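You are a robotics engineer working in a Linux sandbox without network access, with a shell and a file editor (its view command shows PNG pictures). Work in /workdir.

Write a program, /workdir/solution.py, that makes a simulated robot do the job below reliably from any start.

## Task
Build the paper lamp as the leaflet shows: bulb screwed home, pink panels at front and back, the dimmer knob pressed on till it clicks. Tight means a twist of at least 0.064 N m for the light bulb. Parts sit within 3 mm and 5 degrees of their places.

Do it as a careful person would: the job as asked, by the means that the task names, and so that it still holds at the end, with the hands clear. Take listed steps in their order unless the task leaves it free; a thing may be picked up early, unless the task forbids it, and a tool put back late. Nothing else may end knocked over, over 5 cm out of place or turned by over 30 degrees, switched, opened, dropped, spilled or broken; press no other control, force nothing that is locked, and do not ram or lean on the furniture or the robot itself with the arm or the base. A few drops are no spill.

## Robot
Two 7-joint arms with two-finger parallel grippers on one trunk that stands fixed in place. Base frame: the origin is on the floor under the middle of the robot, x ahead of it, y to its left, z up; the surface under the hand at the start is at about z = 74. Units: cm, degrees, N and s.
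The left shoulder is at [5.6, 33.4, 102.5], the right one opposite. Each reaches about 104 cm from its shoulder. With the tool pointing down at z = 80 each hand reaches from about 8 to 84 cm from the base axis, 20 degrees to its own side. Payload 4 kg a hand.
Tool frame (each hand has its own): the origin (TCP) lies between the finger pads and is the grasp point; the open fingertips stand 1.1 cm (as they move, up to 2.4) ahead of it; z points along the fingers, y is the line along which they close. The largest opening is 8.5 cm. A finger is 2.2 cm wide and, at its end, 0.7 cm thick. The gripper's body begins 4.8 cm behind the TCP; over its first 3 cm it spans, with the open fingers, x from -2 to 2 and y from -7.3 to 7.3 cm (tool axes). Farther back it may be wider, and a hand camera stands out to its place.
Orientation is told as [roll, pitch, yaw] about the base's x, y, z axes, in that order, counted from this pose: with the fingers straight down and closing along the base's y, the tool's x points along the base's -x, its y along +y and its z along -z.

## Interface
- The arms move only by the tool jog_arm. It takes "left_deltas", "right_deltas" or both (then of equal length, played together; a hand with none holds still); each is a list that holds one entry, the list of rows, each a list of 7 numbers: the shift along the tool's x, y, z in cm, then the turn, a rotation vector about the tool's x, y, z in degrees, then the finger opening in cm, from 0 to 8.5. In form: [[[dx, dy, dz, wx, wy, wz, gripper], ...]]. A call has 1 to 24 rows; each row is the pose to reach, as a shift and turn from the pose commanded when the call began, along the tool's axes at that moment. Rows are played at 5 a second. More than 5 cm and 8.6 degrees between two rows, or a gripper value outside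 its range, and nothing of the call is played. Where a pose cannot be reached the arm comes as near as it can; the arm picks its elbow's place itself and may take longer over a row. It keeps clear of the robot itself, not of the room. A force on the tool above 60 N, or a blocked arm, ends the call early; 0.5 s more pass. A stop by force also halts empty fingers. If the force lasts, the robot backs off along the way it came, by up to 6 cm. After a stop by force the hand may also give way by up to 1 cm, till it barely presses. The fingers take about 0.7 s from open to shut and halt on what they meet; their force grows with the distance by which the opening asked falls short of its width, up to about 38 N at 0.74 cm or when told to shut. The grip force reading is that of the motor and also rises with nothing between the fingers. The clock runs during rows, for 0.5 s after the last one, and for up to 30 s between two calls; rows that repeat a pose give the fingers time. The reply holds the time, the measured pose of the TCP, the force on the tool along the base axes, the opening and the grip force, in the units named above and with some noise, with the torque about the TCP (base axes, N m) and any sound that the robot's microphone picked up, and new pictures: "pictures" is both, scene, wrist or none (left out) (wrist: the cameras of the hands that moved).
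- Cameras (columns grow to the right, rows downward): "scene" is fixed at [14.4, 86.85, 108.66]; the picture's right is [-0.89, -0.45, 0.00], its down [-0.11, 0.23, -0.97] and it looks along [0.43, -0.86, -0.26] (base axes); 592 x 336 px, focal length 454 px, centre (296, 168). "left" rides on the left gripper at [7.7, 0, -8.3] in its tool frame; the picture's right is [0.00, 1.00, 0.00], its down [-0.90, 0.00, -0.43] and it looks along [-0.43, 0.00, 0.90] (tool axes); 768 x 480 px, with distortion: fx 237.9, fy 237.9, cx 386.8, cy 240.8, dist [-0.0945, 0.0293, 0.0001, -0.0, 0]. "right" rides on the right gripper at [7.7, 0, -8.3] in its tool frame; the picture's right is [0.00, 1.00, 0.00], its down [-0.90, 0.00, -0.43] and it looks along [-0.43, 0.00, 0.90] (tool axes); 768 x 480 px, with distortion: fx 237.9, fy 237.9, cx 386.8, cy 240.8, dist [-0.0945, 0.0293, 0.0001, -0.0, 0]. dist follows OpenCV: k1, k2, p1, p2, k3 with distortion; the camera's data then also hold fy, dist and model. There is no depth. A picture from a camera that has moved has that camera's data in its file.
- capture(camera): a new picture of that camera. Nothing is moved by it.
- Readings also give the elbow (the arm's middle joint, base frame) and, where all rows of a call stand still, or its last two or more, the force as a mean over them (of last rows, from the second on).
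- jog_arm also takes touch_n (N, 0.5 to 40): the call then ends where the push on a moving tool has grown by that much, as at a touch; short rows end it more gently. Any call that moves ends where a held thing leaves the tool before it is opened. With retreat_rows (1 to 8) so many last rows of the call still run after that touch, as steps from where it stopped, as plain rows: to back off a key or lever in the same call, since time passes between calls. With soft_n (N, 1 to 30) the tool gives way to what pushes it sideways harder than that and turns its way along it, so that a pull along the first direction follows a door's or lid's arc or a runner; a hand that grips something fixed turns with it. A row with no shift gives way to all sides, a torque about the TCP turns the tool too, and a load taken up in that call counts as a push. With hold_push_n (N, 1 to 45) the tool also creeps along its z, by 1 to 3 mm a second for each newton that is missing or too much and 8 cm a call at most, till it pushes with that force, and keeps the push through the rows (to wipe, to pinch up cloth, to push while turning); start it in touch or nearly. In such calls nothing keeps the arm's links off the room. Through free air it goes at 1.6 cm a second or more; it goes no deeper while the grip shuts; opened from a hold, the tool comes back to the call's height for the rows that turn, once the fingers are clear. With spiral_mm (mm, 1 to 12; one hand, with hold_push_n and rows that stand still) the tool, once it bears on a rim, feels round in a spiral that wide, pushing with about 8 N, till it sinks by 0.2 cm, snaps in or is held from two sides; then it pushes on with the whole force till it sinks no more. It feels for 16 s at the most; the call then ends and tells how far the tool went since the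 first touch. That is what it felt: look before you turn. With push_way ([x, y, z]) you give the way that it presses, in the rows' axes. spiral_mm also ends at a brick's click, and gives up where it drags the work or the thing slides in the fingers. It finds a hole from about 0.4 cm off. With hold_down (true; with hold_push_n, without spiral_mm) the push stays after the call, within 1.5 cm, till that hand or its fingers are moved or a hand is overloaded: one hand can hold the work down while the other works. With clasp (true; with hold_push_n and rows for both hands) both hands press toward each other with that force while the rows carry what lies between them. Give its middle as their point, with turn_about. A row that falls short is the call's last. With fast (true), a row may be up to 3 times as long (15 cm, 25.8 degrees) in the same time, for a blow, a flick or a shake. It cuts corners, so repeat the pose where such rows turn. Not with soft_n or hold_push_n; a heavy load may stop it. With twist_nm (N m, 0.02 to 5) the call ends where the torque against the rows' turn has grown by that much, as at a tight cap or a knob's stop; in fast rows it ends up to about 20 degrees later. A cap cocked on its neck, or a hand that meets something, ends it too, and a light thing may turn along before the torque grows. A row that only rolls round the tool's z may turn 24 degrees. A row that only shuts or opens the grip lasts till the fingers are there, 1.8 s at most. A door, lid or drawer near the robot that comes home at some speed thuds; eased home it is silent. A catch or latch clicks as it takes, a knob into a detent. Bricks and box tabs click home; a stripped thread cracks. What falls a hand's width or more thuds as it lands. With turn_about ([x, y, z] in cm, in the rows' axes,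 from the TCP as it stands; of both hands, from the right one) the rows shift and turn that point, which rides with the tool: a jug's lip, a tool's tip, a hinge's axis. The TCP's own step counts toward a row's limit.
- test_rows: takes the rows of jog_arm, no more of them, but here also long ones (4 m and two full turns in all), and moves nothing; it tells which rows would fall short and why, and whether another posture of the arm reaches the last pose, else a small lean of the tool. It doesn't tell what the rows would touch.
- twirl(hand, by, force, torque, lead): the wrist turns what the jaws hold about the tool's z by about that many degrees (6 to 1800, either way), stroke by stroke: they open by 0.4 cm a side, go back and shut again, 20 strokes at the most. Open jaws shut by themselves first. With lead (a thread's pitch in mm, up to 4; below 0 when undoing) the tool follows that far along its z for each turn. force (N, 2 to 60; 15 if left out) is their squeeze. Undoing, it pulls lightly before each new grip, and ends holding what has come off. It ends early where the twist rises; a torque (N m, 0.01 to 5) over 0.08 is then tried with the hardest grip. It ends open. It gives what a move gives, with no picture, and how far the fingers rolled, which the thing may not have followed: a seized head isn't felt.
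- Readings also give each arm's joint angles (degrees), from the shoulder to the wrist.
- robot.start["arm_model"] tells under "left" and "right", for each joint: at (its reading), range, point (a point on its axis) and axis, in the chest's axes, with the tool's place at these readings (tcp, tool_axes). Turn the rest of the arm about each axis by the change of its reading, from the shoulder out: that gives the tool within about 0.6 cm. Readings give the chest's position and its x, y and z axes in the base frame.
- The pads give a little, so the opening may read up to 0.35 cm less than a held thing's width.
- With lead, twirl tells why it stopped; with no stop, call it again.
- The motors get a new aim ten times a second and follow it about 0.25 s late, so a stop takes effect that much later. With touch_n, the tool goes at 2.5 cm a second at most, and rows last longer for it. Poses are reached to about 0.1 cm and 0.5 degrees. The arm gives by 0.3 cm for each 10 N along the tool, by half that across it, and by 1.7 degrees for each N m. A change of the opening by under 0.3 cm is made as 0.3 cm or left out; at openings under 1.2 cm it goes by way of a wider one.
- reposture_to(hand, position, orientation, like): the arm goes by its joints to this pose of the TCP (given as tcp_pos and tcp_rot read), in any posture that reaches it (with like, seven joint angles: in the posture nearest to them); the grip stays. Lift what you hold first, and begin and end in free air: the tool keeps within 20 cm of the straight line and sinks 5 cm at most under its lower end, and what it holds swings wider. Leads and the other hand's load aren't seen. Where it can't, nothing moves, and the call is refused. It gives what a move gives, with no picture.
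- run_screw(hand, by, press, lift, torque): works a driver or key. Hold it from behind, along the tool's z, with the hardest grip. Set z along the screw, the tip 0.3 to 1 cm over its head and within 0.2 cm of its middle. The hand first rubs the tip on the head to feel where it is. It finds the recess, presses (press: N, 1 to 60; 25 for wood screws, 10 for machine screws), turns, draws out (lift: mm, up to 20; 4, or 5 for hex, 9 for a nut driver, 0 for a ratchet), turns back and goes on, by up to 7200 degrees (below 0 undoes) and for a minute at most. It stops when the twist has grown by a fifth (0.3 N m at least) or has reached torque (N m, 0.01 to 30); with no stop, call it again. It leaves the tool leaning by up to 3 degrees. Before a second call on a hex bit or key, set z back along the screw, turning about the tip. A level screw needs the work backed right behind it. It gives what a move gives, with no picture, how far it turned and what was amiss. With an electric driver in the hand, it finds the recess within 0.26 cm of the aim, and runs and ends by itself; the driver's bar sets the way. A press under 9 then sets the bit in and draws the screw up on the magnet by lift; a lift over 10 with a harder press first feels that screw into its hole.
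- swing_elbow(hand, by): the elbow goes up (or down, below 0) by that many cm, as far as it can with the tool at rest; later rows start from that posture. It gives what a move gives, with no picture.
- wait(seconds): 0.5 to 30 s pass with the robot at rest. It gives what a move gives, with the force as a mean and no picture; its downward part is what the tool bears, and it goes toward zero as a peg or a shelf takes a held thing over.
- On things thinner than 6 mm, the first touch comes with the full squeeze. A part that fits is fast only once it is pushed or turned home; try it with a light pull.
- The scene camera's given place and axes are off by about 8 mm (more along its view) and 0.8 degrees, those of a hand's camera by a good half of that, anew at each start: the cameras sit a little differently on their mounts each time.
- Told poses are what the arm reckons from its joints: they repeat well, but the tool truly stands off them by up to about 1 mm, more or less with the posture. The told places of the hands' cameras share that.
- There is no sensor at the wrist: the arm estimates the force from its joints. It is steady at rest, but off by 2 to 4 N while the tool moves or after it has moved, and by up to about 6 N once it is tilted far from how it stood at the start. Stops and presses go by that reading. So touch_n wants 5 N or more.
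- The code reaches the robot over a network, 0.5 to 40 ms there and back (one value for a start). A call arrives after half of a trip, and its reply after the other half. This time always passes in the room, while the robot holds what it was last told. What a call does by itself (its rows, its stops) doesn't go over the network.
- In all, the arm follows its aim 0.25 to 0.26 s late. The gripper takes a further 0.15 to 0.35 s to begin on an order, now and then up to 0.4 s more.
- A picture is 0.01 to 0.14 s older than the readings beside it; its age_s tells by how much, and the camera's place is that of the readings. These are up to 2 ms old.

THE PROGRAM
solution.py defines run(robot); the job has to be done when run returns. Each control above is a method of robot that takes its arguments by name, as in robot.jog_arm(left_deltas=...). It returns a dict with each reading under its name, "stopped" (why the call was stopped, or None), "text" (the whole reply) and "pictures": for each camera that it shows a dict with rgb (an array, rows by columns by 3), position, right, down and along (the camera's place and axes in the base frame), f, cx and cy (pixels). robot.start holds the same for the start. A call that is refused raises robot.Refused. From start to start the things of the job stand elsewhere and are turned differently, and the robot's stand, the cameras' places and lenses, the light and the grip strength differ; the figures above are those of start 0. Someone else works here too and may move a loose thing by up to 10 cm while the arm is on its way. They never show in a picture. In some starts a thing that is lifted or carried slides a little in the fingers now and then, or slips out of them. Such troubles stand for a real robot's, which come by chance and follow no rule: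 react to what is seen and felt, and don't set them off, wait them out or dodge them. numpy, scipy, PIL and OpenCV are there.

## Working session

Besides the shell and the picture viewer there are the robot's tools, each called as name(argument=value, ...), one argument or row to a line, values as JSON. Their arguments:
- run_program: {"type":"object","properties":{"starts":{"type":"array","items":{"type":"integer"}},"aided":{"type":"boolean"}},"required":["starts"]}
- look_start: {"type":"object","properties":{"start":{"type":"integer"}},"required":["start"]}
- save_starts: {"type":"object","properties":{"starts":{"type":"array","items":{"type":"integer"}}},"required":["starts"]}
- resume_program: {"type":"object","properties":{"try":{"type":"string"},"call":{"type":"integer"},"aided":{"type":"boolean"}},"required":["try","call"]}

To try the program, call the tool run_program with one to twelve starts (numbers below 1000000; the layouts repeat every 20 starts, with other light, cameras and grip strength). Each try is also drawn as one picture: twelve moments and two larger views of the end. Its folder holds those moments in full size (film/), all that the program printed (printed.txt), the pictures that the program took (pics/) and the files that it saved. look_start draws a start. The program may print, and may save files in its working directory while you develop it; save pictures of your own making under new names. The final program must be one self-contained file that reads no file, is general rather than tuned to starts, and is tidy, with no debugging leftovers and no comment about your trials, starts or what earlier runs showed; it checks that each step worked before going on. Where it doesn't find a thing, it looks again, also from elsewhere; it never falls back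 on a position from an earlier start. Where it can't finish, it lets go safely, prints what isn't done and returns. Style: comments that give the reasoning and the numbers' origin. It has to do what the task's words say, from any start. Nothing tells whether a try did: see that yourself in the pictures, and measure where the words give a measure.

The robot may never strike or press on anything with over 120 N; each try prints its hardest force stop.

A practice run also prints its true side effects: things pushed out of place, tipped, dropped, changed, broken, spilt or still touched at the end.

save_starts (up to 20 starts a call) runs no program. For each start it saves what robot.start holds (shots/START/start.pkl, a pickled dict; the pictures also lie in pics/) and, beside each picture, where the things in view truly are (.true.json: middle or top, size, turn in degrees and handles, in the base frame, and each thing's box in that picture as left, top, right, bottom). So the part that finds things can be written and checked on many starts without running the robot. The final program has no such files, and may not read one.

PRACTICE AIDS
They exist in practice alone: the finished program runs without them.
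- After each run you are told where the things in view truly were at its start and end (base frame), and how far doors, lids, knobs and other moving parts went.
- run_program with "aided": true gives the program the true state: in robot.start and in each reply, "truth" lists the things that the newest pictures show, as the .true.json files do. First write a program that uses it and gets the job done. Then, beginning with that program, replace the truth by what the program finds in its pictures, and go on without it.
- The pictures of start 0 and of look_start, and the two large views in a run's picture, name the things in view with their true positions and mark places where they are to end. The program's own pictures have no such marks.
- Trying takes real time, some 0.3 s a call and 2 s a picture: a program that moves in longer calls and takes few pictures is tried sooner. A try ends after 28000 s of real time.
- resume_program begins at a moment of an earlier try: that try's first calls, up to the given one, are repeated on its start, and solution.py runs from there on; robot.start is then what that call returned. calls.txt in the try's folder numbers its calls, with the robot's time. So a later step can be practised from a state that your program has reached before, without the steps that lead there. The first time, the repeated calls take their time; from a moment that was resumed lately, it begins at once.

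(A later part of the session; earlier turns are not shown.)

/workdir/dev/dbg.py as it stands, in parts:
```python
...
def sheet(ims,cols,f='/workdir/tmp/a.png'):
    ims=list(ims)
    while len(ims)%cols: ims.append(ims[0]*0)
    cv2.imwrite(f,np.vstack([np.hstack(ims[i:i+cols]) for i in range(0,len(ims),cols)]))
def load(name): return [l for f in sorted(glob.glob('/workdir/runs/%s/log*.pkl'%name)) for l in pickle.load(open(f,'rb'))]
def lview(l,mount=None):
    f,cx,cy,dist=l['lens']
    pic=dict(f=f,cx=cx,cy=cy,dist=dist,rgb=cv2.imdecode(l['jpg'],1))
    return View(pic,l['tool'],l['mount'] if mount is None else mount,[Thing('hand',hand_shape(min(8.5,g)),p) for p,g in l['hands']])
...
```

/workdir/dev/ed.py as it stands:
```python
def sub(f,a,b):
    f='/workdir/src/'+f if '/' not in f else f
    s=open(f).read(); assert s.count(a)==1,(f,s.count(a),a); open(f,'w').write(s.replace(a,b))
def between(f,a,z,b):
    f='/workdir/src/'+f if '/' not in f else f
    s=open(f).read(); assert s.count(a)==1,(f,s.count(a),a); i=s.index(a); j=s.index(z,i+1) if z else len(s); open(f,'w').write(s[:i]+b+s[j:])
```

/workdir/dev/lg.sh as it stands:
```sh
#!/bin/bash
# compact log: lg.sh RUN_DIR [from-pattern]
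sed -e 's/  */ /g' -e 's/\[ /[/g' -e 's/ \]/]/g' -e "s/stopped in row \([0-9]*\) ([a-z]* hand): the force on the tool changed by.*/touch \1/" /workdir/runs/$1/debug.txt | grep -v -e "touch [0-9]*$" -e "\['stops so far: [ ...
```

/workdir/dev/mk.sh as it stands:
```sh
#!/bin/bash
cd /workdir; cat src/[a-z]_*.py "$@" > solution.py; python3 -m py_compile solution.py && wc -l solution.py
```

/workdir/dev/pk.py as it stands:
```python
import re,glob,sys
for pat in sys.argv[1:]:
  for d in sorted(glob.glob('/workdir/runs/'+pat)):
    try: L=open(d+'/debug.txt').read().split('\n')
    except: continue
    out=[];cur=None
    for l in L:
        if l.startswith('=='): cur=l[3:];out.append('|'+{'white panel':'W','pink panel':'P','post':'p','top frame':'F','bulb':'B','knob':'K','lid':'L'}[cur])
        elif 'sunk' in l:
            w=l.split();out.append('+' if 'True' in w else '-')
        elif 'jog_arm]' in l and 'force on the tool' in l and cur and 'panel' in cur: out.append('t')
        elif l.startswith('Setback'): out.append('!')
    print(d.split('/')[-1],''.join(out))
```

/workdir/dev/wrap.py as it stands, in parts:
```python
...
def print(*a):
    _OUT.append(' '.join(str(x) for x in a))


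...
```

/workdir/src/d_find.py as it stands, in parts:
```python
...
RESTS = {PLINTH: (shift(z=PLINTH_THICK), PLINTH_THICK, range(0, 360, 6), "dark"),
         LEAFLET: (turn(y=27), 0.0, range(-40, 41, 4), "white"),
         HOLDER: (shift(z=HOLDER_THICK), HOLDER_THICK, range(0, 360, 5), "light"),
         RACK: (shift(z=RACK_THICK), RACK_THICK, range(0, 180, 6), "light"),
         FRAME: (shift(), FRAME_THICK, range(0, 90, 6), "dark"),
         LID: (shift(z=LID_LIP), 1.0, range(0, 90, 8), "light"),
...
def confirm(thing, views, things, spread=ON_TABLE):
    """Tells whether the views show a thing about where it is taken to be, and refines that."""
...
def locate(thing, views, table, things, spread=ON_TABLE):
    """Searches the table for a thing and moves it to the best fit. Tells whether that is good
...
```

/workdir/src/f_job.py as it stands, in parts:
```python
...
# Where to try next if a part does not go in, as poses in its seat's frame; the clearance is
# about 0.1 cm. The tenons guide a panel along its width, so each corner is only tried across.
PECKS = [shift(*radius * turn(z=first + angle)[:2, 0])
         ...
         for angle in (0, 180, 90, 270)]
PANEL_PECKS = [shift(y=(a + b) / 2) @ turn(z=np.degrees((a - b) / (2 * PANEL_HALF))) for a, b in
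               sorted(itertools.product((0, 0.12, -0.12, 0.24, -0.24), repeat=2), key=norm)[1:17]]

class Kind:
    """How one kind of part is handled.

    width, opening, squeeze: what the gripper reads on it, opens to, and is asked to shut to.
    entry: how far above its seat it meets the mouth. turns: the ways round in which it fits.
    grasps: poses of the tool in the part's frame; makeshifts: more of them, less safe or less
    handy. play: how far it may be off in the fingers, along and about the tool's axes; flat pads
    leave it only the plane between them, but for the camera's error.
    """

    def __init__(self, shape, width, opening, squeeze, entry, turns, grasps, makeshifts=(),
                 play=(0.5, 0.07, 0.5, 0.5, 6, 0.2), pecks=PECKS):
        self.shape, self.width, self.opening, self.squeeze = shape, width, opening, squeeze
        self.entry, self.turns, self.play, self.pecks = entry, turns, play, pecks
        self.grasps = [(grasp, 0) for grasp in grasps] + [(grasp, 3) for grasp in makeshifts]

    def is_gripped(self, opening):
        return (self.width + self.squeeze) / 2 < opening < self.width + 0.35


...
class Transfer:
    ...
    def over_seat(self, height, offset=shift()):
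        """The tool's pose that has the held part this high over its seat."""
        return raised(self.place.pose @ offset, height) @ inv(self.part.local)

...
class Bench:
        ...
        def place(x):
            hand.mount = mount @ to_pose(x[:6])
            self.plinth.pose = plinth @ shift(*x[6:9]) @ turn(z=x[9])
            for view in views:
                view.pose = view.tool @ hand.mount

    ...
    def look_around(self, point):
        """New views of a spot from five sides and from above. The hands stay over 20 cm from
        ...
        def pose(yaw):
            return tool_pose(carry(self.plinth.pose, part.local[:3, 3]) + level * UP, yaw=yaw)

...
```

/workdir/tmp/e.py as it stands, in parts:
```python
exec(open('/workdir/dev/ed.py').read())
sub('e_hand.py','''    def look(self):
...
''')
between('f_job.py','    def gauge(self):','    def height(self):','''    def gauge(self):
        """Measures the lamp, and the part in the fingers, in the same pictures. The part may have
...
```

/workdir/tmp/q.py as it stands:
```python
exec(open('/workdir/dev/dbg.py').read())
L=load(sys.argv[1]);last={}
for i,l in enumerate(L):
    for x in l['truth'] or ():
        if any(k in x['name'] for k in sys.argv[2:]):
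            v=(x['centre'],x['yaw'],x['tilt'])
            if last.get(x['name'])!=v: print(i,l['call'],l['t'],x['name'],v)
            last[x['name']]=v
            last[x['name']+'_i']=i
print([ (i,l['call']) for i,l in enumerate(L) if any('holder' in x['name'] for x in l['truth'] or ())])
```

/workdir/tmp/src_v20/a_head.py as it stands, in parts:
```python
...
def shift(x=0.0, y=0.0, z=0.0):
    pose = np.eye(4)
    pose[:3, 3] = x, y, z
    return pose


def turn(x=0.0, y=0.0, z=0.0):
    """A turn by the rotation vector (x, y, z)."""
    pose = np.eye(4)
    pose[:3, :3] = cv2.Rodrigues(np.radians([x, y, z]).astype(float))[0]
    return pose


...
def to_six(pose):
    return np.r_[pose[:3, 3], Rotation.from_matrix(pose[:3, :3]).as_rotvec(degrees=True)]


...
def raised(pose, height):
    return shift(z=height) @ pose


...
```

```bash
cd /workdir && python3 - <<'EOF'
exec(open('dev/ed.py').read())
sub('f_job.py','''        return raised(self.place.pose @ offset, height) @ inv(self.part.local)''','''        return self.place.pose @ shift(z=height) @ offset @ inv(self.part.local)''')
between('f_job.py','''PANEL_PECKS = [''','''

class Kind''','''PANEL_PECKS = [shift(y=y) @ turn(z=angle)
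               for angle in (0, 0.7, -0.7) for y in (0.1, -0.1, 0.2, -0.2, 0)]
''')
sub('f_job.py','''so each corner is only tried across.''','''so it is only tried across and askew.''')
EOF
awk 'length>100{print FILENAME":"FNR": "$0}' src/*.py; sed -n 1,16p src/f_job.py; W=160 dev/lg.sh 026_start211 | sed -n 1,28p; dev/mk.sh dev/wrap.py
```

```text
# ------------------------------------------------------------------------------- handling

APPROACH = 7.0      # a grasp is come at in a straight line from this far above
LIFT = RACK_DEPTH + SLIDE       # takes a part out of the deepest slot even if it slides
# Where to try next if a part does not go in, as poses in its seat's frame; the clearance is
# about 0.1 cm. The tenons guide a panel along its width, so it is only tried across and askew.
PECKS = [shift(*radius * turn(z=first + angle)[:2, 0])
         for radius, first in ((0.11, 0), (0.15, 45), (0.24, 0), (0.3, 45))
         for angle in (0, 180, 90, 270)]
PANEL_PECKS = [shift(y=y) @ turn(z=angle)
               for angle in (0, 0.7, -0.7) for y in (0.1, -0.1, 0.2, -0.2, 0)]


class Kind:
    """How one kind of part is handled.

 posture right [-14. 30. -51. 81. 23. 80. 143.]
 posture left [-5. 14. -35. 88. 8. 81. 150.]
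 look 0 left call 8 t 8.1 [40. 36. 104. -0.2 0.1 0.2] q [-65 21 -79 100 21 77 161] [78. 157.] elbow 142
 look 1 right call 12 t 10.6 [40. -36. 104. 0. -0. 0.] q [-65 21 -80 100 22 77 161] [78. 158.] elbow 142
found plinth [56.91 -11.31 78.01 -2.27 -1.43 -1.48]
 look 2 left call 15 t 17.1 [51.7 -6.6 97.6 -14.4 -16.9 140.] q [26 31 -24 85 20 45 -16] [52. -31.] elbow 139
 look 3 left call 18 t 21.2 [51.6 -6.8 97.6 -14.5 -16.5 70.1] q [16 36 -43 84 35 49 43] [52. 39.] elbow 137
 look 4 left call 21 t 24.6 [52.4 -7.4 97.6 -23.1 -26. 0.1] q [7 35 -52 98 59 34 92] [35. 91.] elbow 137
 look 5 left call 24 t 27.0 [56.9 -11.3 85.6 -5.3 -6.2 -0.2] q [23 62 -50 56 47 70 116] [66. 121.] elbow 123
calibrated left 0.98 [-0.1 0.12 -0.73 0.13 0.51 -0.33] [57.89 -10.08 76.6 0. 0. 0.02]
 look 6 right call 30 t 37.3 [51.4 -13. 97.5 9.3 -19.9 -139.6] q [-2 19 -32 106 18 37 1] [46. -22.] elbow 142
 look 7 right call 33 t 40.6 [51.6 -12.9 97.6 9.1 -20.1 -70.3] q [-14 24 -50 105 32 41 58] [46. 47.] elbow 141
 look 8 right call 36 t 44.0 [52.4 -12.6 97.6 14.2 -32. 0.2] q [-22 23 -59 117 60 26 102] [33. 94.] elbow 142
 look 9 right call 39 t 47.2 [57.9 -10.1 85.6 3.4 -7.3 0.] q [-5 52 -54 85 49 59 120] [54. 127.] elbow 129
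calibrated right 0.99 [0.37 0.03 -0.15 0.3 -0.4 -0.01] [57.81 -10.06 76.55 0. 0. -0.6]
 look 10 left call 46 t 57.9 [40. 36. 104. 0.2 -0.4 0.] q [-62 16 -72 101 16 74 167] [77. 157.] elbow 143
 look 11 right call 50 t 62.6 [40. -36. 104. -0.1 -0.1 -0.1] q [-64 18 -76 100 19 76 164] [78. 157.] elbow 143
 look 12 left call 54 t 65.6 [60. 28. 103.8 0. -9.9 0.2] q [-25 36 -57 74 34 76 150] [75. 152.] elbow 137
 look 13 right call 58 t 69.1 [59.9 -28. 104.1 0.3 -9.7 0.2] q [-26 37 -59 74 36 77 149] [75. 153.] elbow 137
found post holder [69.57 20.95 76.11 0.12 0.03 -80.01]
found panel rack [65.77 -30.26 76.53 0.01 -0.02 96.82]
pink [0. 0. 0.82 0.92]
found top frame [49.17 9.87 73.86 0.12 -0.03 10.43]
found lid [44.83 24.51 74.53 0. -0. 84.36]
found bulb [71.04 2.8 75.69 17.81 76.55 -22.]
found knob [43.66 -21.52 73.94 0. -0. 0.49]
== bulb
 plan NONE 0
1894 solution.py
```

```bash
cd /workdir && cat > tmp/q3.py <<'EOF'
exec(open('/workdir/dev/dbg.py').read())
L=load('026_start211');last=None
for i,l in enumerate(L[:60]):
    for n,s,p,c in l['things']:
        if n=='post holder':
            if last is None or norm(p-last)>.05: print(i,to_six(p))
            last=p
EOF
python3 tmp/q3.py; python3 tmp/q.py 026_start211 'post holder' | head -5 | cut -c1-200; W=160 dev/lg.sh 026_start211 | sed -n 28,48p
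```

```text
14 [ 69.57  20.95  76.11   0.12   0.03 -80.01]
21 [ 70.44  21.86  76.13   0.16   0.01 -80.55]
54 [ 69.52  20.93  76.15   0.1   -0.03 -80.05]
0 8 8.1 post holder ([69.5, 21.0, 75.1], -80.0, 0)
[(0, 8), (1, 12), (2, 15), (3, 18), (4, 21), (5, 24), (6, 30), (7, 33), (8, 36), (9, 39), (10, 46), (11, 50), (12, 54), (13, 58), (14, 65), (15, 69), (16, 87), (17, 92), (18, 97), (19, 103), (20, 108)
 plan NONE 0
 lay out bulb
 plan right [70.69 2.83 77.35 -0.88 -11.96 -184.2] [48.95 -42.27 77.35 -9.08 -7.84 -229.2] grasp [-1.7 -0.1 0. 117.3 27. 117.3]
 look 14 right call 65 t 97.4 [70.7 2.8 84.4 -0.6 -11.7 -184.5] q [29 65 -8 37 15 70 -41] [74. -49.] elbow 121
 near 0.97 [-0.03 -0.1 0.07 0.21 0.01 -0.05]
 look 15 right call 69 t 101.8 [70.7 2.8 81. -1.3 -11.9 -184.4] q [30 66 -7 39 15 66 -42] [71. -50.] elbow 119
 near 0.97 [-0.04 0.01 0.03 -0.34 0.01 0.07]
 set down [49.18 -42.53 75.69 48.03 67.09 -59.31]
 look 16 right call 87 t 131.2 [46.8 -50.3 104.5 0.2 -5. -90.] q [-51 20 -37 87 10 72 104] [76. 90.] elbow 142
 look 17 left call 92 t 136.2 [54.9 -18.8 98.2 -40.1 0.1 44.9] q [11 53 -52 66 12 46 91] [46. 100.] elbow 128
 look 18 left call 97 t 139.8 [43.6 -25.4 98.1 -28. -28.3 45.] q [57 34 -7 87 37 26 44] [43. 23.] elbow 138
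 look 19 right call 103 t 148.4 [42. -50.2 103.6 28.2 -28.1 -314.8] q [-56 15 -2 105 -41 73 -63] [59. -89.] elbow 143
 look 20 right call 108 t 153.3 [43.9 -54.7 102.3 40.1 -0.1 -225.2] q [-56 40 -17 68 -19 100 -3] [97. -15.] elbow 135
 among False 0.00
 stock bulb 0.40 [48.67 -41.05 75.4] lean 78 views 5 [((48.7, -41.0, 75.4), 146.0, 78)]
 plan right [49.45 -43.27 76.54 45.29 15.9 -250.66] [57.54 -9.92 83.23 -0.28 -30.02 -180.73] grasp [-0.6 0. 1.1 173.9 -0. 46.6]
 look 21 right call 116 t 162.6 [49.4 -43.3 83.4 45.3 15.9 -250.7] q [-37 60 -10 70 -21 89 -34] [85. -48.] elbow 124
 near 0.67 [0.01 -0.08 0.13 0.32 -0. -0.07]
 look 22 right call 120 t 166.5 [49.3 -43.4 80. 45.4 15.6 -251.2] q [-37 63 -10 71 -21 86 -32] [82. -47.] elbow 122
 near 0.50 [0.01 0.02 0.07 1.05 0. -0.22]
 look 23 right call 136 t 185.4 [57.4 -9.9 86.6 0.1 -29.9 -180.7] q [44 34 17 108 24 15 -54] [46. -99.] elbow 138
```

```bash
cd /workdir && python3 - <<'EOF'
exec(open('dev/ed.py').read())
between('f_job.py','''        self.look_around(part.pose[:3, 3])
        for thing in (self.plinth''','''        in_slots = [''','''        spot, may_rest = part.pose[:3, 3], part.shape in RESTS
        self.look_around(spot)
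        for thing in (self.plinth, self.holder, self.rack):
            # Beyond 45 cm from the spot a thing shows too small to be measured well.
            in_sight = sum(view.in_sight(thing, others) > 0.4 for view in self.views)
            if (in_sight > 1 and norm(thing.pose[:3, 3] - spot) < 45
                    and not confirm(thing, self.views, others)):
                locate(thing, self.views, self.table, others)
''')
EOF
dev/mk.sh dev/wrap.py; cp -r src tmp/src_v21
```

```text
1896 solution.py
```

run_program(
  starts=[222,223,226,229,230,233,235,239,231,238,234,220],
  aided=true,
)

```text
start 222: the program ran to its end; ended at 124 s after 110 calls; force stops 0; side effects: none; picture: runs/027_start222/film.png
truly, at the start (base frame, cm): grooved post middle [59.9, 27.7, 83.2], turned -91.0 degrees; grooved post middle [59.8, 22.5, 83.2], turned -91.0 degrees; grooved post middle [59.8, 17.3, 83.2], turned -91.0 degrees; grooved post middle [59.7, 12.1, 83.2], turned -91.0 degrees; pink lamp panel middle [58.9, -21.0, 81.5], turned -1.0 degrees; white lamp panel middle [58.8, -26.0, 81.5], turned -1.0 degrees; pink lamp panel middle [58.7, -30.6, 81.5], turned -1.0 degrees; white lamp panel middle [58.6, -35.6, 81.5], turned -1.0 degrees; top frame middle [35.7, 15.5, 74.6], turned -75.0 degrees; lamp lid middle [42.8, 30.1, 75.6], turned 4.0 degrees; light bulb middle [51.6, 7.5, 75.4], turned -38.0 degrees; dimmer knob middle [33.9, -19.2, 74.8], turned -95.0 degrees; panel holder middle [58.8, -28.3, 75.3], turned -91.0 degrees; lamp plinth middle [45.9, -5.0, 76.2], turned -90.0 degrees; post holder middle [59.8, 17.2, 75.1], turned -91.0 degrees; lamp leaflet middle [77.9, -2.3, 87.3], turned -91.0 degrees
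truly, at the end (base frame, cm): grooved post middle [59.9, 27.7, 83.2], turned -91.0 degrees; grooved post middle [59.8, 22.5, 83.2], turned -91.0 degrees; grooved post middle [59.8, 17.3, 83.2], turned -91.0 degrees; grooved post middle [59.7, 12.1, 83.2], turned -91.0 degrees; pink lamp panel middle [58.9, -21.0, 81.5], turned -1.0 degrees; white lamp panel middle [58.8, -26.0, 81.5], turned -1.0 degrees; pink lamp panel middle [58.7, -30.6, 81.5], turned -1.0 degrees; white lamp panel middle [58.6, -35.6, 81.5], turned -1.0 degrees; top frame middle [35.7, 15.5, 74.6], turned -75.0 degrees; lamp lid middle [42.8, 30.1, 75.6], turned 4.0 degrees; light bulb middle [51.6, 7.5, 75.4], turned -38.0 degrees; dimmer knob middle [33.9, -19.2, 74.8], turned -95.0 degrees; panel holder middle [58.8, -28.3, 75.3], turned -91.0 degrees; post holder middle [59.8, 17.2, 75.1], turned -91.0 degrees; lamp plinth middle [45.9, -5.0, 76.2], turned -90.0 degrees
Stopped: the panel rack is nowhere to be seen. Not done: bulb, knob, posts, white panels, pink panels, top frame, lid.
calls 110 pictures 26 real 133 cpu 11

start 223: the program ran to its end; ended at 1020 s after 815 calls; force stops 0; side effects: none; picture: runs/027_start223/film.png
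truly, at the start (base frame, cm): grooved post middle [67.1, 26.2, 83.2], turned -88.0 degrees; grooved post middle [67.2, 21.0, 83.2], turned -88.0 degrees; grooved post middle [67.4, 15.8, 83.2], turned -88.0 degrees; grooved post middle [67.6, 10.6, 83.2], turned -88.0 degrees; pink lamp panel middle [65.1, -31.8, 81.5], turned -24.0 degrees; white lamp panel middle [63.1, -36.3, 81.5], turned -24.0 degrees; pink lamp panel middle [61.2, -40.5, 81.5], turned -24.0 degrees; white lamp panel middle [59.2, -45.1, 81.5], turned -24.0 degrees; top frame middle [40.2, 11.0, 74.6], turned 5.0 degrees; lamp lid middle [54.4, 29.5, 75.6], turned -153.0 degrees; light bulb middle [67.8, 5.0, 77.7], turned -88.0 degrees; dimmer knob middle [38.6, -26.6, 74.8], turned -23.0 degrees; lamp plinth middle [50.9, -10.0, 76.2], turned -90.0 degrees; post holder middle [67.4, 15.7, 75.1], turned -88.0 degrees; panel holder middle [62.1, -38.4, 75.3], turned -114.0 degrees
truly, at the end (base frame, cm): grooved post middle [47.7, -4.8, 83.6], turned -90.0 degrees; grooved post middle [47.7, -15.2, 83.6], turned 0.0 degrees; grooved post middle [58.1, -4.8, 83.6], turned 0.0 degrees; grooved post middle [58.1, -15.2, 83.6], turned 180.0 degrees; pink lamp panel middle [47.8, -10.0, 83.5], turned 90.0 degrees; white lamp panel middle [52.9, -15.3, 83.5], turned 0.0 degrees; white lamp panel middle [52.9, -4.8, 83.5], turned 0.0 degrees; top frame middle [53.0, -10.1, 91.2], turned 0.0 degrees; lamp lid middle [53.0, -10.0, 92.7], turned 90.0 degrees; dimmer knob middle [43.7, -10.0, 77.5], turned -111.0 degrees; panel holder middle [62.0, -38.5, 75.3], turned -116.0 degrees; lamp plinth middle [50.9, -10.0, 76.2], turned -90.0 degrees; post holder middle [67.4, 15.7, 75.1], turned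 -88.0 degrees
Setback: the lid is not where it was.
The lamp is built.
calls 815 pictures 144 real 1190 cpu 56

start 226: the program ran to its end; ended at 908 s after 744 calls; force stops 0; side effects: none; picture: runs/027_start226/film.png
truly, at the start (base frame, cm): grooved post middle [58.2, 21.4, 83.2], turned -84.0 degrees; grooved post middle [58.8, 16.2, 83.2], turned -84.0 degrees; grooved post middle [59.3, 11.1, 83.2], turned -84.0 degrees; grooved post middle [59.9, 5.9, 83.2], turned -84.0 degrees; pink lamp panel middle [54.2, -30.6, 81.5], turned -4.0 degrees; white lamp panel middle [53.9, -35.6, 81.5], turned -4.0 degrees; pink lamp panel middle [53.6, -40.1, 81.5], turned -4.0 degrees; white lamp panel middle [53.3, -45.1, 81.5], turned -4.0 degrees; top frame middle [37.5, 3.0, 74.6], turned -168.0 degrees; lamp lid middle [46.1, 28.0, 75.6], turned 7.0 degrees; light bulb middle [60.2, -8.5, 75.4], turned 64.0 degrees; dimmer knob middle [31.6, -30.1, 74.8], turned 103.0 degrees; lamp plinth middle [45.9, -15.0, 76.2], turned -90.0 degrees; panel holder middle [53.8, -37.9, 75.3], turned -94.0 degrees; lamp leaflet middle [77.1, -14.4, 87.3], turned -89.0 degrees; post holder middle [59.4, 11.0, 75.1], turned -84.0 degrees
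truly, at the end (base frame, cm): grooved post middle [42.7, -9.8, 83.6], turned -90.0 degrees; grooved post middle [42.7, -20.2, 83.6], turned 0.0 degrees; grooved post middle [53.1, -9.8, 83.6], turned -1.0 degrees; grooved post middle [53.1, -20.2, 83.6], turned -180.0 degrees; pink lamp panel middle [42.7, -15.0, 83.5], turned 90.0 degrees; white lamp panel middle [47.9, -20.2, 83.5], turned 0.0 degrees; top frame middle [47.9, -15.0, 91.2], turned 90.0 degrees; lamp lid middle [48.0, -15.0, 92.8], turned -90.0 degrees; dimmer knob middle [38.7, -15.0, 77.5], turned 11.0 degrees; panel holder middle [53.8, -37.7, 75.3], turned -94.0 degrees; lamp plinth middle [45.9, -15.0, 76.2], turned -90.0 degrees; post holder middle [59.3, 11.0, 75.1], turned -84.0 degrees; lamp leaflet middle [77.1, -14.4, 87.3], turned -89.0 degrees; beige kit box middle [81.9, 37.0, 77.5], turned -87.0 degrees
Setback: the top frame slipped out of the fingers.
The lamp is built.
calls 744 pictures 136 real 1097 cpu 57

start 229: the program ran to its end; ended at 965 s after 731 calls; force stops 0; side effects: none; picture: runs/027_start229/film.png
truly, at the start (base frame, cm): grooved post middle [62.6, 28.4, 83.2], turned -90.0 degrees; grooved post middle [62.6, 23.2, 83.2], turned -90.0 degrees; grooved post middle [62.5, 18.0, 83.2], turned -90.0 degrees; grooved post middle [62.5, 12.8, 83.2], turned -90.0 degrees; pink lamp panel middle [54.9, -17.6, 81.5], turned 7.0 degrees; white lamp panel middle [55.5, -22.6, 81.5], turned 7.0 degrees; pink lamp panel middle [56.1, -27.1, 81.5], turned 7.0 degrees; white lamp panel middle [56.7, -32.1, 81.5], turned 7.0 degrees; top frame middle [38.1, 17.3, 74.6], turned -108.0 degrees; lamp lid middle [30.2, 33.0, 75.6], turned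 -164.0 degrees; light bulb middle [51.2, 18.7, 75.4], turned 130.0 degrees; dimmer knob middle [36.9, -15.2, 74.8], turned -145.0 degrees; panel holder middle [55.8, -24.9, 75.3], turned -83.0 degrees; post holder middle [62.5, 17.9, 75.1], turned -90.0 degrees; lamp plinth middle [45.9, 0.0, 76.2], turned -90.0 degrees; lamp leaflet middle [79.9, -7.0, 87.3], turned -86.0 degrees
truly, at the end (base frame, cm): grooved post middle [42.7, 5.2, 83.6], turned -90.0 degrees; grooved post middle [42.7, -5.2, 83.6], turned 0.0 degrees; grooved post middle [53.1, 5.2, 83.6], turned 0.0 degrees; grooved post middle [53.1, -5.2, 83.6], turned 0.0 degrees; pink lamp panel middle [42.8, 0.0, 83.5], turned 90.0 degrees; white lamp panel middle [48.0, -5.2, 83.5], turned 0.0 degrees; top frame middle [47.9, 0.0, 91.2], turned -90.0 degrees; lamp lid middle [47.9, 0.0, 92.8], turned 0.0 degrees; dimmer knob middle [38.7, 0.0, 77.5], turned 124.0 degrees; panel holder middle [55.8, -24.8, 75.3], turned -83.0 degrees; post holder middle [62.5, 17.9, 75.1], turned -90.0 degrees
Setback: the bulb slipped out of the fingers.
The lamp is built.
calls 731 pictures 135 real 1152 cpu 73

start 230: the program ran to its end; ended at 961 s after 754 calls; force stops 0; side effects: none; picture: runs/027_start230/film.png
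truly, at the start (base frame, cm): grooved post middle [67.0, 26.4, 83.2], turned -87.0 degrees; grooved post middle [67.2, 21.2, 83.2], turned -87.0 degrees; grooved post middle [67.4, 16.0, 83.2], turned -87.0 degrees; grooved post middle [67.7, 10.8, 83.2], turned -87.0 degrees; pink lamp panel middle [59.5, -23.9, 81.5], turned -10.0 degrees; white lamp panel middle [58.6, -28.8, 81.5], turned -10.0 degrees; pink lamp panel middle [57.8, -33.3, 81.5], turned -10.0 degrees; white lamp panel middle [57.0, -38.2, 81.5], turned -10.0 degrees; top frame middle [37.4, 17.7, 74.6], turned -175.0 degrees; lamp lid middle [43.1, 33.6, 75.6], turned 80.0 degrees; light bulb middle [55.8, 15.9, 75.4], turned 85.0 degrees; dimmer knob middle [45.1, -12.8, 74.8], turned 49.0 degrees; lamp plinth middle [50.9, 0.0, 76.2], turned -90.0 degrees; panel holder middle [58.2, -31.1, 75.3], turned -100.0 degrees; post holder middle [67.4, 15.9, 75.1], turned -87.0 degrees
truly, at the end (base frame, cm): grooved post middle [47.8, 5.2, 83.6], turned -90.0 degrees; grooved post middle [47.7, -5.2, 83.6], turned 0.0 degrees; grooved post middle [58.1, 5.1, 83.6], turned 0.0 degrees; grooved post middle [58.1, -5.3, 83.6], turned 0.0 degrees; pink lamp panel middle [47.7, -0.1, 83.5], turned 90.0 degrees; white lamp panel middle [52.9, 5.1, 83.5], turned 0.0 degrees; top frame middle [52.9, 0.0, 91.2], turned -90.0 degrees; lamp lid middle [52.9, -0.1, 92.7], turned 90.0 degrees; dimmer knob middle [43.7, 0.0, 77.5], turned 6.0 degrees; panel holder middle [58.3, -31.1, 75.3], turned -99.0 degrees; post holder middle [67.4, 15.9, 75.1], turned -87.0 degrees
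Setback: the lid is not where it was.
The lamp is built.
calls 754 pictures 135 real 1154 cpu 57

start 233: the program ran to its end; ended at 869 s after 698 calls; force stops 0; side effects: none; picture: runs/027_start233/film.png
truly, at the start (base frame, cm): grooved post middle [63.7, 31.6, 83.2], turned -88.0 degrees; grooved post middle [63.8, 26.4, 83.2], turned -88.0 degrees; grooved post middle [64.0, 21.2, 83.2], turned -88.0 degrees; grooved post middle [64.1, 16.0, 83.2], turned -88.0 degrees; pink lamp panel middle [58.2, -26.6, 81.5], turned 27.0 degrees; white lamp panel middle [60.4, -31.1, 81.5], turned 27.0 degrees; pink lamp panel middle [62.5, -35.1, 81.5], turned 27.0 degrees; white lamp panel middle [64.8, -39.6, 81.5], turned 27.0 degrees; top frame middle [46.4, 21.1, 74.6], turned 116.0 degrees; lamp lid middle [49.5, 38.2, 75.6], turned -174.0 degrees; light bulb middle [51.7, 8.0, 75.4], turned -167.0 degrees; dimmer knob middle [39.5, -18.5, 74.8], turned -153.0 degrees; lamp plinth middle [50.9, -5.0, 76.2], turned -90.0 degrees; post holder middle [64.0, 21.1, 75.1], turned -88.0 degrees; panel holder middle [61.5, -33.1, 75.3], turned -63.0 degrees
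truly, at the end (base frame, cm): grooved post middle [47.7, 0.2, 83.6], turned -90.0 degrees; grooved post middle [47.6, -10.3, 83.6], turned 0.0 degrees; grooved post middle [58.1, 0.1, 83.6], turned -1.0 degrees; grooved post middle [58.0, -10.3, 83.6], turned 0.0 degrees; pink lamp panel middle [47.7, -5.0, 83.5], turned 89.0 degrees; white lamp panel middle [52.8, -10.3, 83.5], turned 0.0 degrees; top frame middle [52.9, -5.1, 91.2], turned 180.0 degrees; lamp lid middle [53.0, -5.1, 92.7], turned 179.0 degrees; dimmer knob middle [43.7, -5.0, 77.5], turned 119.0 degrees; panel holder middle [61.5, -33.2, 75.3], turned -63.0 degrees; post holder middle [64.0, 21.1, 75.1], turned -88.0 degrees; lamp plinth middle [50.9, -5.1, 76.2], turned -90.0 degrees
The lamp is built.
calls 698 pictures 128 real 1049 cpu 54

start 235: the program ran to its end; ended at 995 s after 754 calls; force stops 0; side effects: none; picture: runs/027_start235/film.png
truly, at the start (base frame, cm): grooved post middle [62.8, 40.3, 83.2], turned -97.0 degrees; grooved post middle [62.2, 35.1, 83.2], turned -97.0 degrees; grooved post middle [61.6, 30.0, 83.2], turned -97.0 degrees; grooved post middle [61.0, 24.8, 83.2], turned -97.0 degrees; pink lamp panel middle [56.0, -16.1, 81.5], turned -4.0 degrees; white lamp panel middle [55.6, -21.1, 81.5], turned -4.0 degrees; pink lamp panel middle [55.3, -25.7, 81.5], turned -4.0 degrees; white lamp panel middle [54.9, -30.6, 81.5], turned -4.0 degrees; top frame middle [38.0, 18.8, 74.6], turned 7.0 degrees; lamp lid middle [31.9, 40.1, 75.6], turned 36.0 degrees; light bulb middle [49.3, 17.2, 75.4], turned 140.0 degrees; dimmer knob middle [34.5, -13.7, 74.8], turned 174.0 degrees; post holder middle [61.6, 29.9, 75.1], turned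 -97.0 degrees; lamp plinth middle [45.9, 0.0, 76.2], turned -90.0 degrees; panel holder middle [55.4, -23.4, 75.3], turned -94.0 degrees; lamp leaflet middle [76.4, -13.4, 87.3], turned -93.0 degrees
truly, at the end (base frame, cm): grooved post middle [42.8, 5.2, 83.6], turned -90.0 degrees; grooved post middle [42.8, -5.2, 83.6], turned -1.0 degrees; grooved post middle [53.2, 5.2, 83.6], turned -1.0 degrees; grooved post middle [53.1, -5.2, 83.6], turned 0.0 degrees; pink lamp panel middle [42.8, 0.1, 83.5], turned 90.0 degrees; white lamp panel middle [47.9, -5.2, 83.5], turned 0.0 degrees; top frame middle [47.9, 0.0, 91.2], turned 90.0 degrees; lamp lid middle [47.9, 0.0, 92.7], turned 180.0 degrees; dimmer knob middle [38.7, 0.0, 77.5], turned -97.0 degrees; panel holder middle [55.4, -23.4, 75.3], turned -95.0 degrees; post holder middle [61.6, 29.9, 75.1], turned -97.0 degrees; lamp leaflet middle [76.4, -13.4, 87.3], turned -93.0 degrees
The lamp is built.
calls 754 pictures 135 real 1214 cpu 74

start 239: the program ran to its end; ended at 934 s after 742 calls; force stops 0; side effects: none; picture: runs/027_start239/film.png
truly, at the start (base frame, cm): grooved post middle [47.2, 34.6, 83.2], turned -65.0 degrees; grooved post middle [49.4, 29.9, 83.2], turned -65.0 degrees; grooved post middle [51.6, 25.1, 83.2], turned -65.0 degrees; grooved post middle [53.8, 20.4, 83.2], turned -65.0 degrees; pink lamp panel middle [57.5, -20.4, 81.5], turned -10.0 degrees; white lamp panel middle [56.7, -25.3, 81.5], turned -10.0 degrees; pink lamp panel middle [55.9, -29.8, 81.5], turned -10.0 degrees; white lamp panel middle [55.1, -34.7, 81.5], turned -10.0 degrees; top frame middle [33.0, 13.8, 74.6], turned -159.0 degrees; lamp lid middle [33.4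, 36.8, 75.6], turned 29.0 degrees; light bulb middle [61.5, 1.7, 75.4], turned 129.0 degrees; dimmer knob middle [37.8, -22.5, 74.8], turned -147.0 degrees; post holder middle [51.6, 25.1, 75.1], turned -65.0 degrees; lamp plinth middle [45.9, -5.0, 76.2], turned -90.0 degrees; panel holder middle [56.3, -27.6, 75.3], turned -100.0 degrees; lamp leaflet middle [79.4, -11.4, 87.3], turned -96.0 degrees
truly, at the end (base frame, cm): grooved post middle [42.7, 0.2, 83.6], turned 0.0 degrees; grooved post middle [42.7, -10.2, 83.6], turned 0.0 degrees; grooved post middle [53.1, 0.2, 83.6], turned 0.0 degrees; grooved post middle [53.1, -10.2, 83.6], turned 0.0 degrees; pink lamp panel middle [42.7, -5.0, 83.5], turned 90.0 degrees; white lamp panel middle [47.9, -10.2, 83.5], turned 0.0 degrees; top frame middle [47.9, -5.0, 91.2], turned -90.0 degrees; lamp lid middle [47.9, -5.1, 92.8], turned -90.0 degrees; dimmer knob middle [38.7, -5.0, 77.5], turned 125.0 degrees; post holder middle [51.6, 25.1, 75.1], turned -65.0 degrees; panel holder middle [56.3, -27.6, 75.3], turned -100.0 degrees; lamp plinth middle [45.9, -5.0, 76.2], turned -90.0 degrees
Setback: the lid is not where it was.
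The lamp is built.
calls 742 pictures 135 real 1129 cpu 58

start 231: the program ran to its end; ended at 971 s after 759 calls; force stops 0; side effects: none; picture: runs/027_start231/film.png
truly, at the start (base frame, cm): grooved post middle [67.7, 31.3, 83.2], turned -80.0 degrees; grooved post middle [68.6, 26.2, 83.2], turned -80.0 degrees; grooved post middle [69.5, 21.1, 83.2], turned -80.0 degrees; grooved post middle [70.4, 15.9, 83.2], turned -80.0 degrees; pink lamp panel middle [64.9, -23.0, 81.5], turned 7.0 degrees; white lamp panel middle [65.5, -27.9, 81.5], turned 7.0 degrees; pink lamp panel middle [66.1, -32.5, 81.5], turned 7.0 degrees; white lamp panel middle [66.8, -37.4, 81.5], turned 7.0 degrees; top frame middle [49.1, 9.9, 74.6], turned 100.0 degrees; lamp lid middle [44.8, 24.6, 75.6], turned -6.0 degrees; light bulb middle [69.7, 3.4, 75.4], turned -168.0 degrees; dimmer knob middle [43.7, -21.4, 74.8], turned -168.0 degrees; lamp plinth middle [55.9, -10.0, 76.2], turned -90.0 degrees; panel holder middle [65.8, -30.2, 75.3], turned -83.0 degrees; post holder middle [69.5, 21.0, 75.1], turned -80.0 degrees; lamp leaflet middle [89.9, -15.1, 87.3], turned -89.0 degrees
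truly, at the end (base frame, cm): grooved post middle [52.7, -4.8, 83.6], turned -90.0 degrees; grooved post middle [52.7, -15.2, 83.6], turned 0.0 degrees; grooved post middle [63.1, -4.8, 83.6], turned 0.0 degrees; grooved post middle [63.1, -15.2, 83.6], turned 1.0 degrees; pink lamp panel middle [52.7, -10.0, 83.5], turned 90.0 degrees; white lamp panel middle [57.9, -15.2, 83.5], turned 0.0 degrees; top frame middle [57.9, -10.0, 91.2], turned 90.0 degrees; lamp lid middle [57.9, -10.0, 92.7], turned -89.0 degrees; dimmer knob middle [48.7, -10.0, 77.5], turned 148.0 degrees; panel holder middle [65.7, -30.1, 75.3], turned -84.0 degrees; post holder middle [69.5, 21.0, 75.1], turned -80.0 degrees; lamp plinth middle [55.9, -10.0, 76.2], turned -90.0 degrees
The lamp is built.
calls 759 pictures 135 real 1158 cpu 69

start 238: the program ran to its end; ended at 908 s after 719 calls; force stops 0; side effects: none; picture: runs/027_start238/film.png
truly, at the start (base frame, cm): grooved post middle [65.8, 35.2, 83.2], turned -82.0 degrees; grooved post middle [66.6, 30.0, 83.2], turned -82.0 degrees; grooved post middle [67.3, 24.9, 83.2], turned -82.0 degrees; grooved post middle [68.1, 19.7, 83.2], turned -82.0 degrees; pink lamp panel middle [61.6, -19.6, 81.5], turned 15.0 degrees; white lamp panel middle [62.9, -24.4, 81.5], turned 15.0 degrees; pink lamp panel middle [64.1, -28.8, 81.5], turned 15.0 degrees; white lamp panel middle [65.4, -33.7, 81.5], turned 15.0 degrees; top frame middle [46.8, 22.3, 74.6], turned -144.0 degrees; lamp lid middle [41.2, 43.1, 75.6], turned -136.0 degrees; light bulb middle [59.3, 20.7, 75.4], turned 126.0 degrees; dimmer knob middle [42.0, -13.9, 74.8], turned 17.0 degrees; lamp plinth middle [55.9, 0.0, 76.2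], turned -90.0 degrees; post holder middle [67.3, 24.8, 75.1], turned -82.0 degrees; panel holder middle [63.5, -26.6, 75.3], turned -75.0 degrees
truly, at the end (base frame, cm): grooved post middle [52.7, 5.2, 83.6], turned -90.0 degrees; grooved post middle [52.7, -5.2, 83.6], turned 0.0 degrees; grooved post middle [63.1, 5.2, 83.6], turned -1.0 degrees; grooved post middle [63.1, -5.2, 83.6], turned -1.0 degrees; pink lamp panel middle [52.7, -0.1, 83.5], turned 90.0 degrees; white lamp panel middle [57.9, -5.2, 83.5], turned 0.0 degrees; top frame middle [57.9, 0.0, 91.2], turned -90.0 degrees; lamp lid middle [58.0, 0.0, 92.7], turned 90.0 degrees; dimmer knob middle [48.7, 0.0, 77.5], turned -73.0 degrees; panel holder middle [63.4, -26.5, 75.3], turned -75.0 degrees; post holder middle [67.3, 24.8, 75.1], turned -82.0 degrees
The lamp is built.
calls 719 pictures 130 real 1107 cpu 56

start 234: the program ran to its end; ended at 907 s after 726 calls; force stops 0; side effects: none; picture: runs/027_start234/film.png
truly, at the start (base frame, cm): grooved post middle [70.5, 38.3, 83.2], turned -94.0 degrees; grooved post middle [70.1, 33.1, 83.2], turned -94.0 degrees; grooved post middle [69.7, 27.9, 83.2], turned -94.0 degrees; grooved post middle [69.4, 22.7, 83.2], turned -94.0 degrees; pink lamp panel middle [65.7, -24.1, 81.5], turned -16.0 degrees; white lamp panel middle [64.3, -28.9, 81.5], turned -16.0 degrees; pink lamp panel middle [63.1, -33.3, 81.5], turned -16.0 degrees; white lamp panel middle [61.7, -38.1, 81.5], turned -16.0 degrees; top frame middle [43.8, 17.3, 74.6], turned 101.0 degrees; lamp lid middle [55.0, 34.8, 75.6], turned 176.0 degrees; light bulb middle [56.3, 13.2, 75.4], turned -167.0 degrees; dimmer knob middle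 [44.5, -15.8, 74.8], turned -85.0 degrees; lamp plinth middle [55.9, 0.0, 76.2], turned -90.0 degrees; panel holder middle [63.7, -31.1, 75.3], turned -106.0 degrees; post holder middle [69.7, 27.8, 75.1], turned -94.0 degrees
truly, at the end (base frame, cm): grooved post middle [52.7, 5.2, 83.6], turned -90.0 degrees; grooved post middle [52.7, -5.2, 83.6], turned 0.0 degrees; grooved post middle [63.1, 5.2, 83.6], turned 0.0 degrees; grooved post middle [63.1, -5.2, 83.6], turned 0.0 degrees; pink lamp panel middle [52.7, -0.1, 83.5], turned 90.0 degrees; white lamp panel middle [58.0, 5.2, 83.5], turned 0.0 degrees; top frame middle [58.0, -0.1, 91.2], turned 180.0 degrees; lamp lid middle [58.0, -0.1, 92.7], turned -180.0 degrees; dimmer knob middle [48.7, 0.0, 77.5], turned -129.0 degrees; panel holder middle [63.7, -31.1, 75.3], turned -106.0 degrees; post holder middle [69.7, 27.8, 75.1], turned -94.0 degrees
Setback: the top frame slipped out of the fingers.
The lamp is built.
calls 726 pictures 135 real 1094 cpu 60

start 220: the program ran to its end; ended at 1015 s after 802 calls; force stops 0; side effects: none; picture: runs/027_start220/film.png
truly, at the start (base frame, cm): grooved post middle [70.1, 30.5, 83.2], turned -92.0 degrees; grooved post middle [69.9, 25.3, 83.2], turned -92.0 degrees; grooved post middle [69.7, 20.1, 83.2], turned -92.0 degrees; grooved post middle [69.5, 14.9, 83.2], turned -92.0 degrees; pink lamp panel middle [64.8, -29.5, 81.5], turned -7.0 degrees; white lamp panel middle [64.2, -34.5, 81.5], turned -7.0 degrees; pink lamp panel middle [63.6, -39.0, 81.5], turned -7.0 degrees; white lamp panel middle [62.9, -44.0, 81.5], turned -7.0 degrees; top frame middle [44.3, 16.4, 74.6], turned 113.0 degrees; lamp lid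 middle [45.6, 38.5, 75.6], turned -13.0 degrees; light bulb middle [57.0, 11.5, 75.4], turned -174.0 degrees; dimmer knob middle [61.0, -22.2, 74.8], turned -132.0 degrees; lamp plinth middle [55.9, -5.0, 76.2], turned -90.0 degrees; post holder middle [69.7, 20.0, 75.1], turned -92.0 degrees; panel holder middle [63.9, -36.8, 75.3], turned -97.0 degrees
truly, at the end (base frame, cm): grooved post middle [52.7, 0.2, 83.6], turned -90.0 degrees; grooved post middle [52.6, -10.2, 83.6], turned 0.0 degrees; grooved post middle [63.1, 0.2, 83.6], turned 0.0 degrees; grooved post middle [63.0, -10.2, 83.6], turned 0.0 degrees; white lamp panel middle [57.8, -10.2, 83.5], turned 0.0 degrees; pink lamp panel middle [52.7, -5.0, 83.5], turned 90.0 degrees; top frame middle [57.8, -5.0, 91.2], turned 180.0 degrees; lamp lid middle [57.8, -5.0, 92.7], turned 180.0 degrees; dimmer knob middle [48.7, -5.0, 77.5], turned -176.0 degrees; panel holder middle [63.9, -36.9, 75.3], turned -98.0 degrees; post holder middle [69.7, 20.0, 75.1], turned -92.0 degrees; lamp plinth middle [55.9, -5.0, 76.2], turned -90.0 degrees
The lamp is built.
calls 802 pictures 145 real 1239 cpu 77
```

```bash
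cd /workdir && python3 dev/pk.py '027*'; W=160 dev/lg.sh 027_start222; cat > tmp/q3.py <<'EOF'
exec(open('/workdir/dev/dbg.py').read())
L=load('027_start222')
ims=[]
for i in (11,13,19):
    v=lview(L[i]);k=v.looks
    m=sum(k[n][...,None]*np.array(c) for n,c in dict(table=(0,90,0),dark=(0,40,130),light=(0,220,220),white=(255,255,255),brass=(255,120,0),pink=(255,0,255)).items())
    ims+=[v.rgb[::-1,::-1,::-1].astype(np.uint8),np.clip(m,0,255).astype(np.uint8)[::-1,::-1]]
sheet(ims,2)
EOF
python3 tmp/q3.py
```

```text
027_start220 |B+|K+|p+|p+|p+|p+|W+|Wt+|Pt+|Pt-t-t+|F+|L+
027_start222 
027_start223 |B+|K+|p+|p+|p+|p+|Wt+|Wt+|P+|Pt+|F+|L!+
027_start226 |B+|K+|p+|p+|p+|p+|Wt+|Wt+|Pt+|Pt+|F!+|L+
027_start229 |B!+|K+|p+|p+|p+|p+|Wt+|Wt+|Ptt+|Pt+|F+|L+
027_start230 |B+|K+|p+|p+|p+|p+|Wt+|Wt+|P+|P+|F+|L!+
027_start231 |B+|K+|p+|p+|p+|p+|Wt+|W+|P+|P+|F+|L+
027_start233 |B+|K+|p+|p+|p+|p+|Wt+|Wt+|Pt+|Pt+|F+|L+
027_start234 |B+|K+|p+|p+|p+|p+|Wt+|W+|P+|Pt+|F!+|L+
027_start235 |B+|K+|p+|p+|p+|p+|Wt+|Wt+|Pt+|Pt+|F+|L+
027_start238 |B+|K+|p+|p+|p+|p+|W+|W+|Pt-+|Pt+|F+|L+
027_start239 |B+|K+|p+|p+|p+|p+|Wt+|Wt+|Pt+|Pt-t+|F+|L!+
 posture right [-12. 32. -50. 81. 25. 79. 141.]
 posture left [-7. 20. -25. 89. 9. 73. 161.]
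 look 0 left call 8 t 8.9 [40. 35.9 104. 0. -0. 0.3] q [-65 21 -80 100 21 77 160] [78. 157.] elbow 142
 look 1 right call 12 t 11.4 [40. -35.9 104. 0.1 -0. 0.] q [-65 21 -80 100 22 77 161] [78. 157.] elbow 142
found plinth [47.39 -4.7 76.5 0.77 -0.06 0.3]
 look 2 left call 15 t 17.2 [42.2 0.1 97.6 -15. -16.1 140.] q [15 18 -34 107 19 37 -19] [46. -41.] elbow 143
 look 3 left call 18 t 20.7 [42.3 0. 97.7 -14.8 -16.3 69.8] q [3 23 -53 106 33 41 38] [47. 28.] elbow 141
 look 4 left call 21 t 24.1 [42.9 -0.5 97.6 -23.8 -25.7 0.3] q [-6 22 -61 118 61 25 82] [33. 74.] elbow 142
 look 5 left call 24 t 27.4 [47.4 -4.7 85.6 -5.5 -5.8 0.] q [13 52 -55 86 50 59 101] [53. 108.] elbow 129
calibrated left 0.97 [0.09 0.29 -0.08 -0.18 0.04 -0.58] [47.83 -4.99 76.6 0. 0. 0.58]
 look 6 right call 30 t 38.5 [42.1 -9. 97.6 12.4 -18.6 -140.] q [-1 11 -40 116 15 34 -8] [45. -37.] elbow 144
 look 7 right call 33 t 42.0 [42.1 -8.9 97.6 12.3 -17.8 -70.1] q [-13 15 -56 115 25 37 53] [45. 34.] elbow 143
 look 8 right call 36 t 45.5 [42.8 -8.3 97.5 20. -28.7 0.2] q [-25 14 -67 127 52 18 98] [32. 79.] elbow 143
 look 9 right call 39 t 48.0 [47.9 -5.1 85.7 4.4 -6.8 0.2] q [1 46 -55 98 50 53 105] [49. 111.] elbow 132
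calibrated right 0.82 [0.88 0.02 -0.07 -0.66 0.32 -0.08] [47.91 -5.05 76.55 0. 0. 0.07]
 look 10 left call 46 t 58.2 [40. 36.1 104. -0.1 -0.2 -0.] q [-65 22 -80 100 22 77 160] [77. 158.] elbow 142
 look 11 right call 50 t 63.1 [40. -36. 104. -0.1 0.1 -0.2] q [-64 19 -76 100 19 76 163] [78. 157.] elbow 142
 look 12 left call 54 t 66.7 [60. 28. 104. -0.2 -9.8 0.2] q [-26 38 -62 74 38 78 148] [75. 152.] elbow 136
 look 13 right call 58 t 69.6 [60. -28. 103.9 0.1 -9.9 0.] q [-26 37 -60 74 36 77 149] [75. 152.] elbow 136
found post holder [59.5 17.45 76.1 0.09 -0.02 -90.13]
 look 14 left call 62 t 75.6 [40. 36. 104. 0.2 0.1 -0.2] q [-64 22 -80 100 22 77 160] [78. 158.] elbow 142
 look 15 right call 66 t 78.5 [40.1 -36. 104. 0.1 -0.2 0.1] q [-64 19 -76 100 19 76 164] [78. 158.] elbow 142
 look 16 left call 70 t 82.4 [60. 28. 104.1 -0.1 -10. 0.1] q [-26 38 -62 74 38 78 148] [75. 152.] elbow 136
 look 17 right call 74 t 85.3 [60. -28.1 103.9 -0.1 -9.9 -0.] q [-26 37 -59 74 36 77 149] [75. 152.] elbow 137
 look 18 left call 78 t 89.1 [42. 16. 103.9 -0.1 -0.3 -0.] q [-21 26 -68 92 25 79 130] [79. 129.] elbow 141
 look 19 right call 82 t 92.0 [42. -16. 104. -0.1 0. -0.2] q [-19 25 -65 91 23 79 132] [80. 129.] elbow 141
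 look 20 left call 86 t 96.3 [56. 44. 104. 0.4 -14.7 -0.2] q [-55 34 -69 86 36 68 164] [65. 169.] elbow 138
 look 21 right call 90 t 100.3 [56.1 -43.9 104. 0.1 -14.9 0.2] q [-54 32 -66 86 33 67 166] [65. 170.] elbow 138
 look 22 left call 94 t 104.4 [60.1 15. 104.2 -0.1 -20.2 0.2] q [-11 34 -58 80 44 68 129] [67. 130.] elbow 138
 look 23 right call 98 t 108.5 [60. -15.1 104.1 0.1 -20.2 -0.1] q [-10 33 -55 81 42 66 130] [66. 130.] elbow 138
 look 24 left call 102 t 112.7 [32. 25.9 104. -0.3 10. 0.1] q [-53 18 -82 104 12 83 148] [84. 140.] elbow 143
 look 25 right call 106 t 116.0 [32. -26. 104. -0.1 10.1 -0.1] q [-51 14 -76 104 10 82 152] [84. 140.] elbow 143
Stopped: the panel rack is nowhere to be seen. Not done: bulb, knob, posts, white panels, pink panels, top frame, lid.
calls 110 pictures 26 real 133 cpu 11
```

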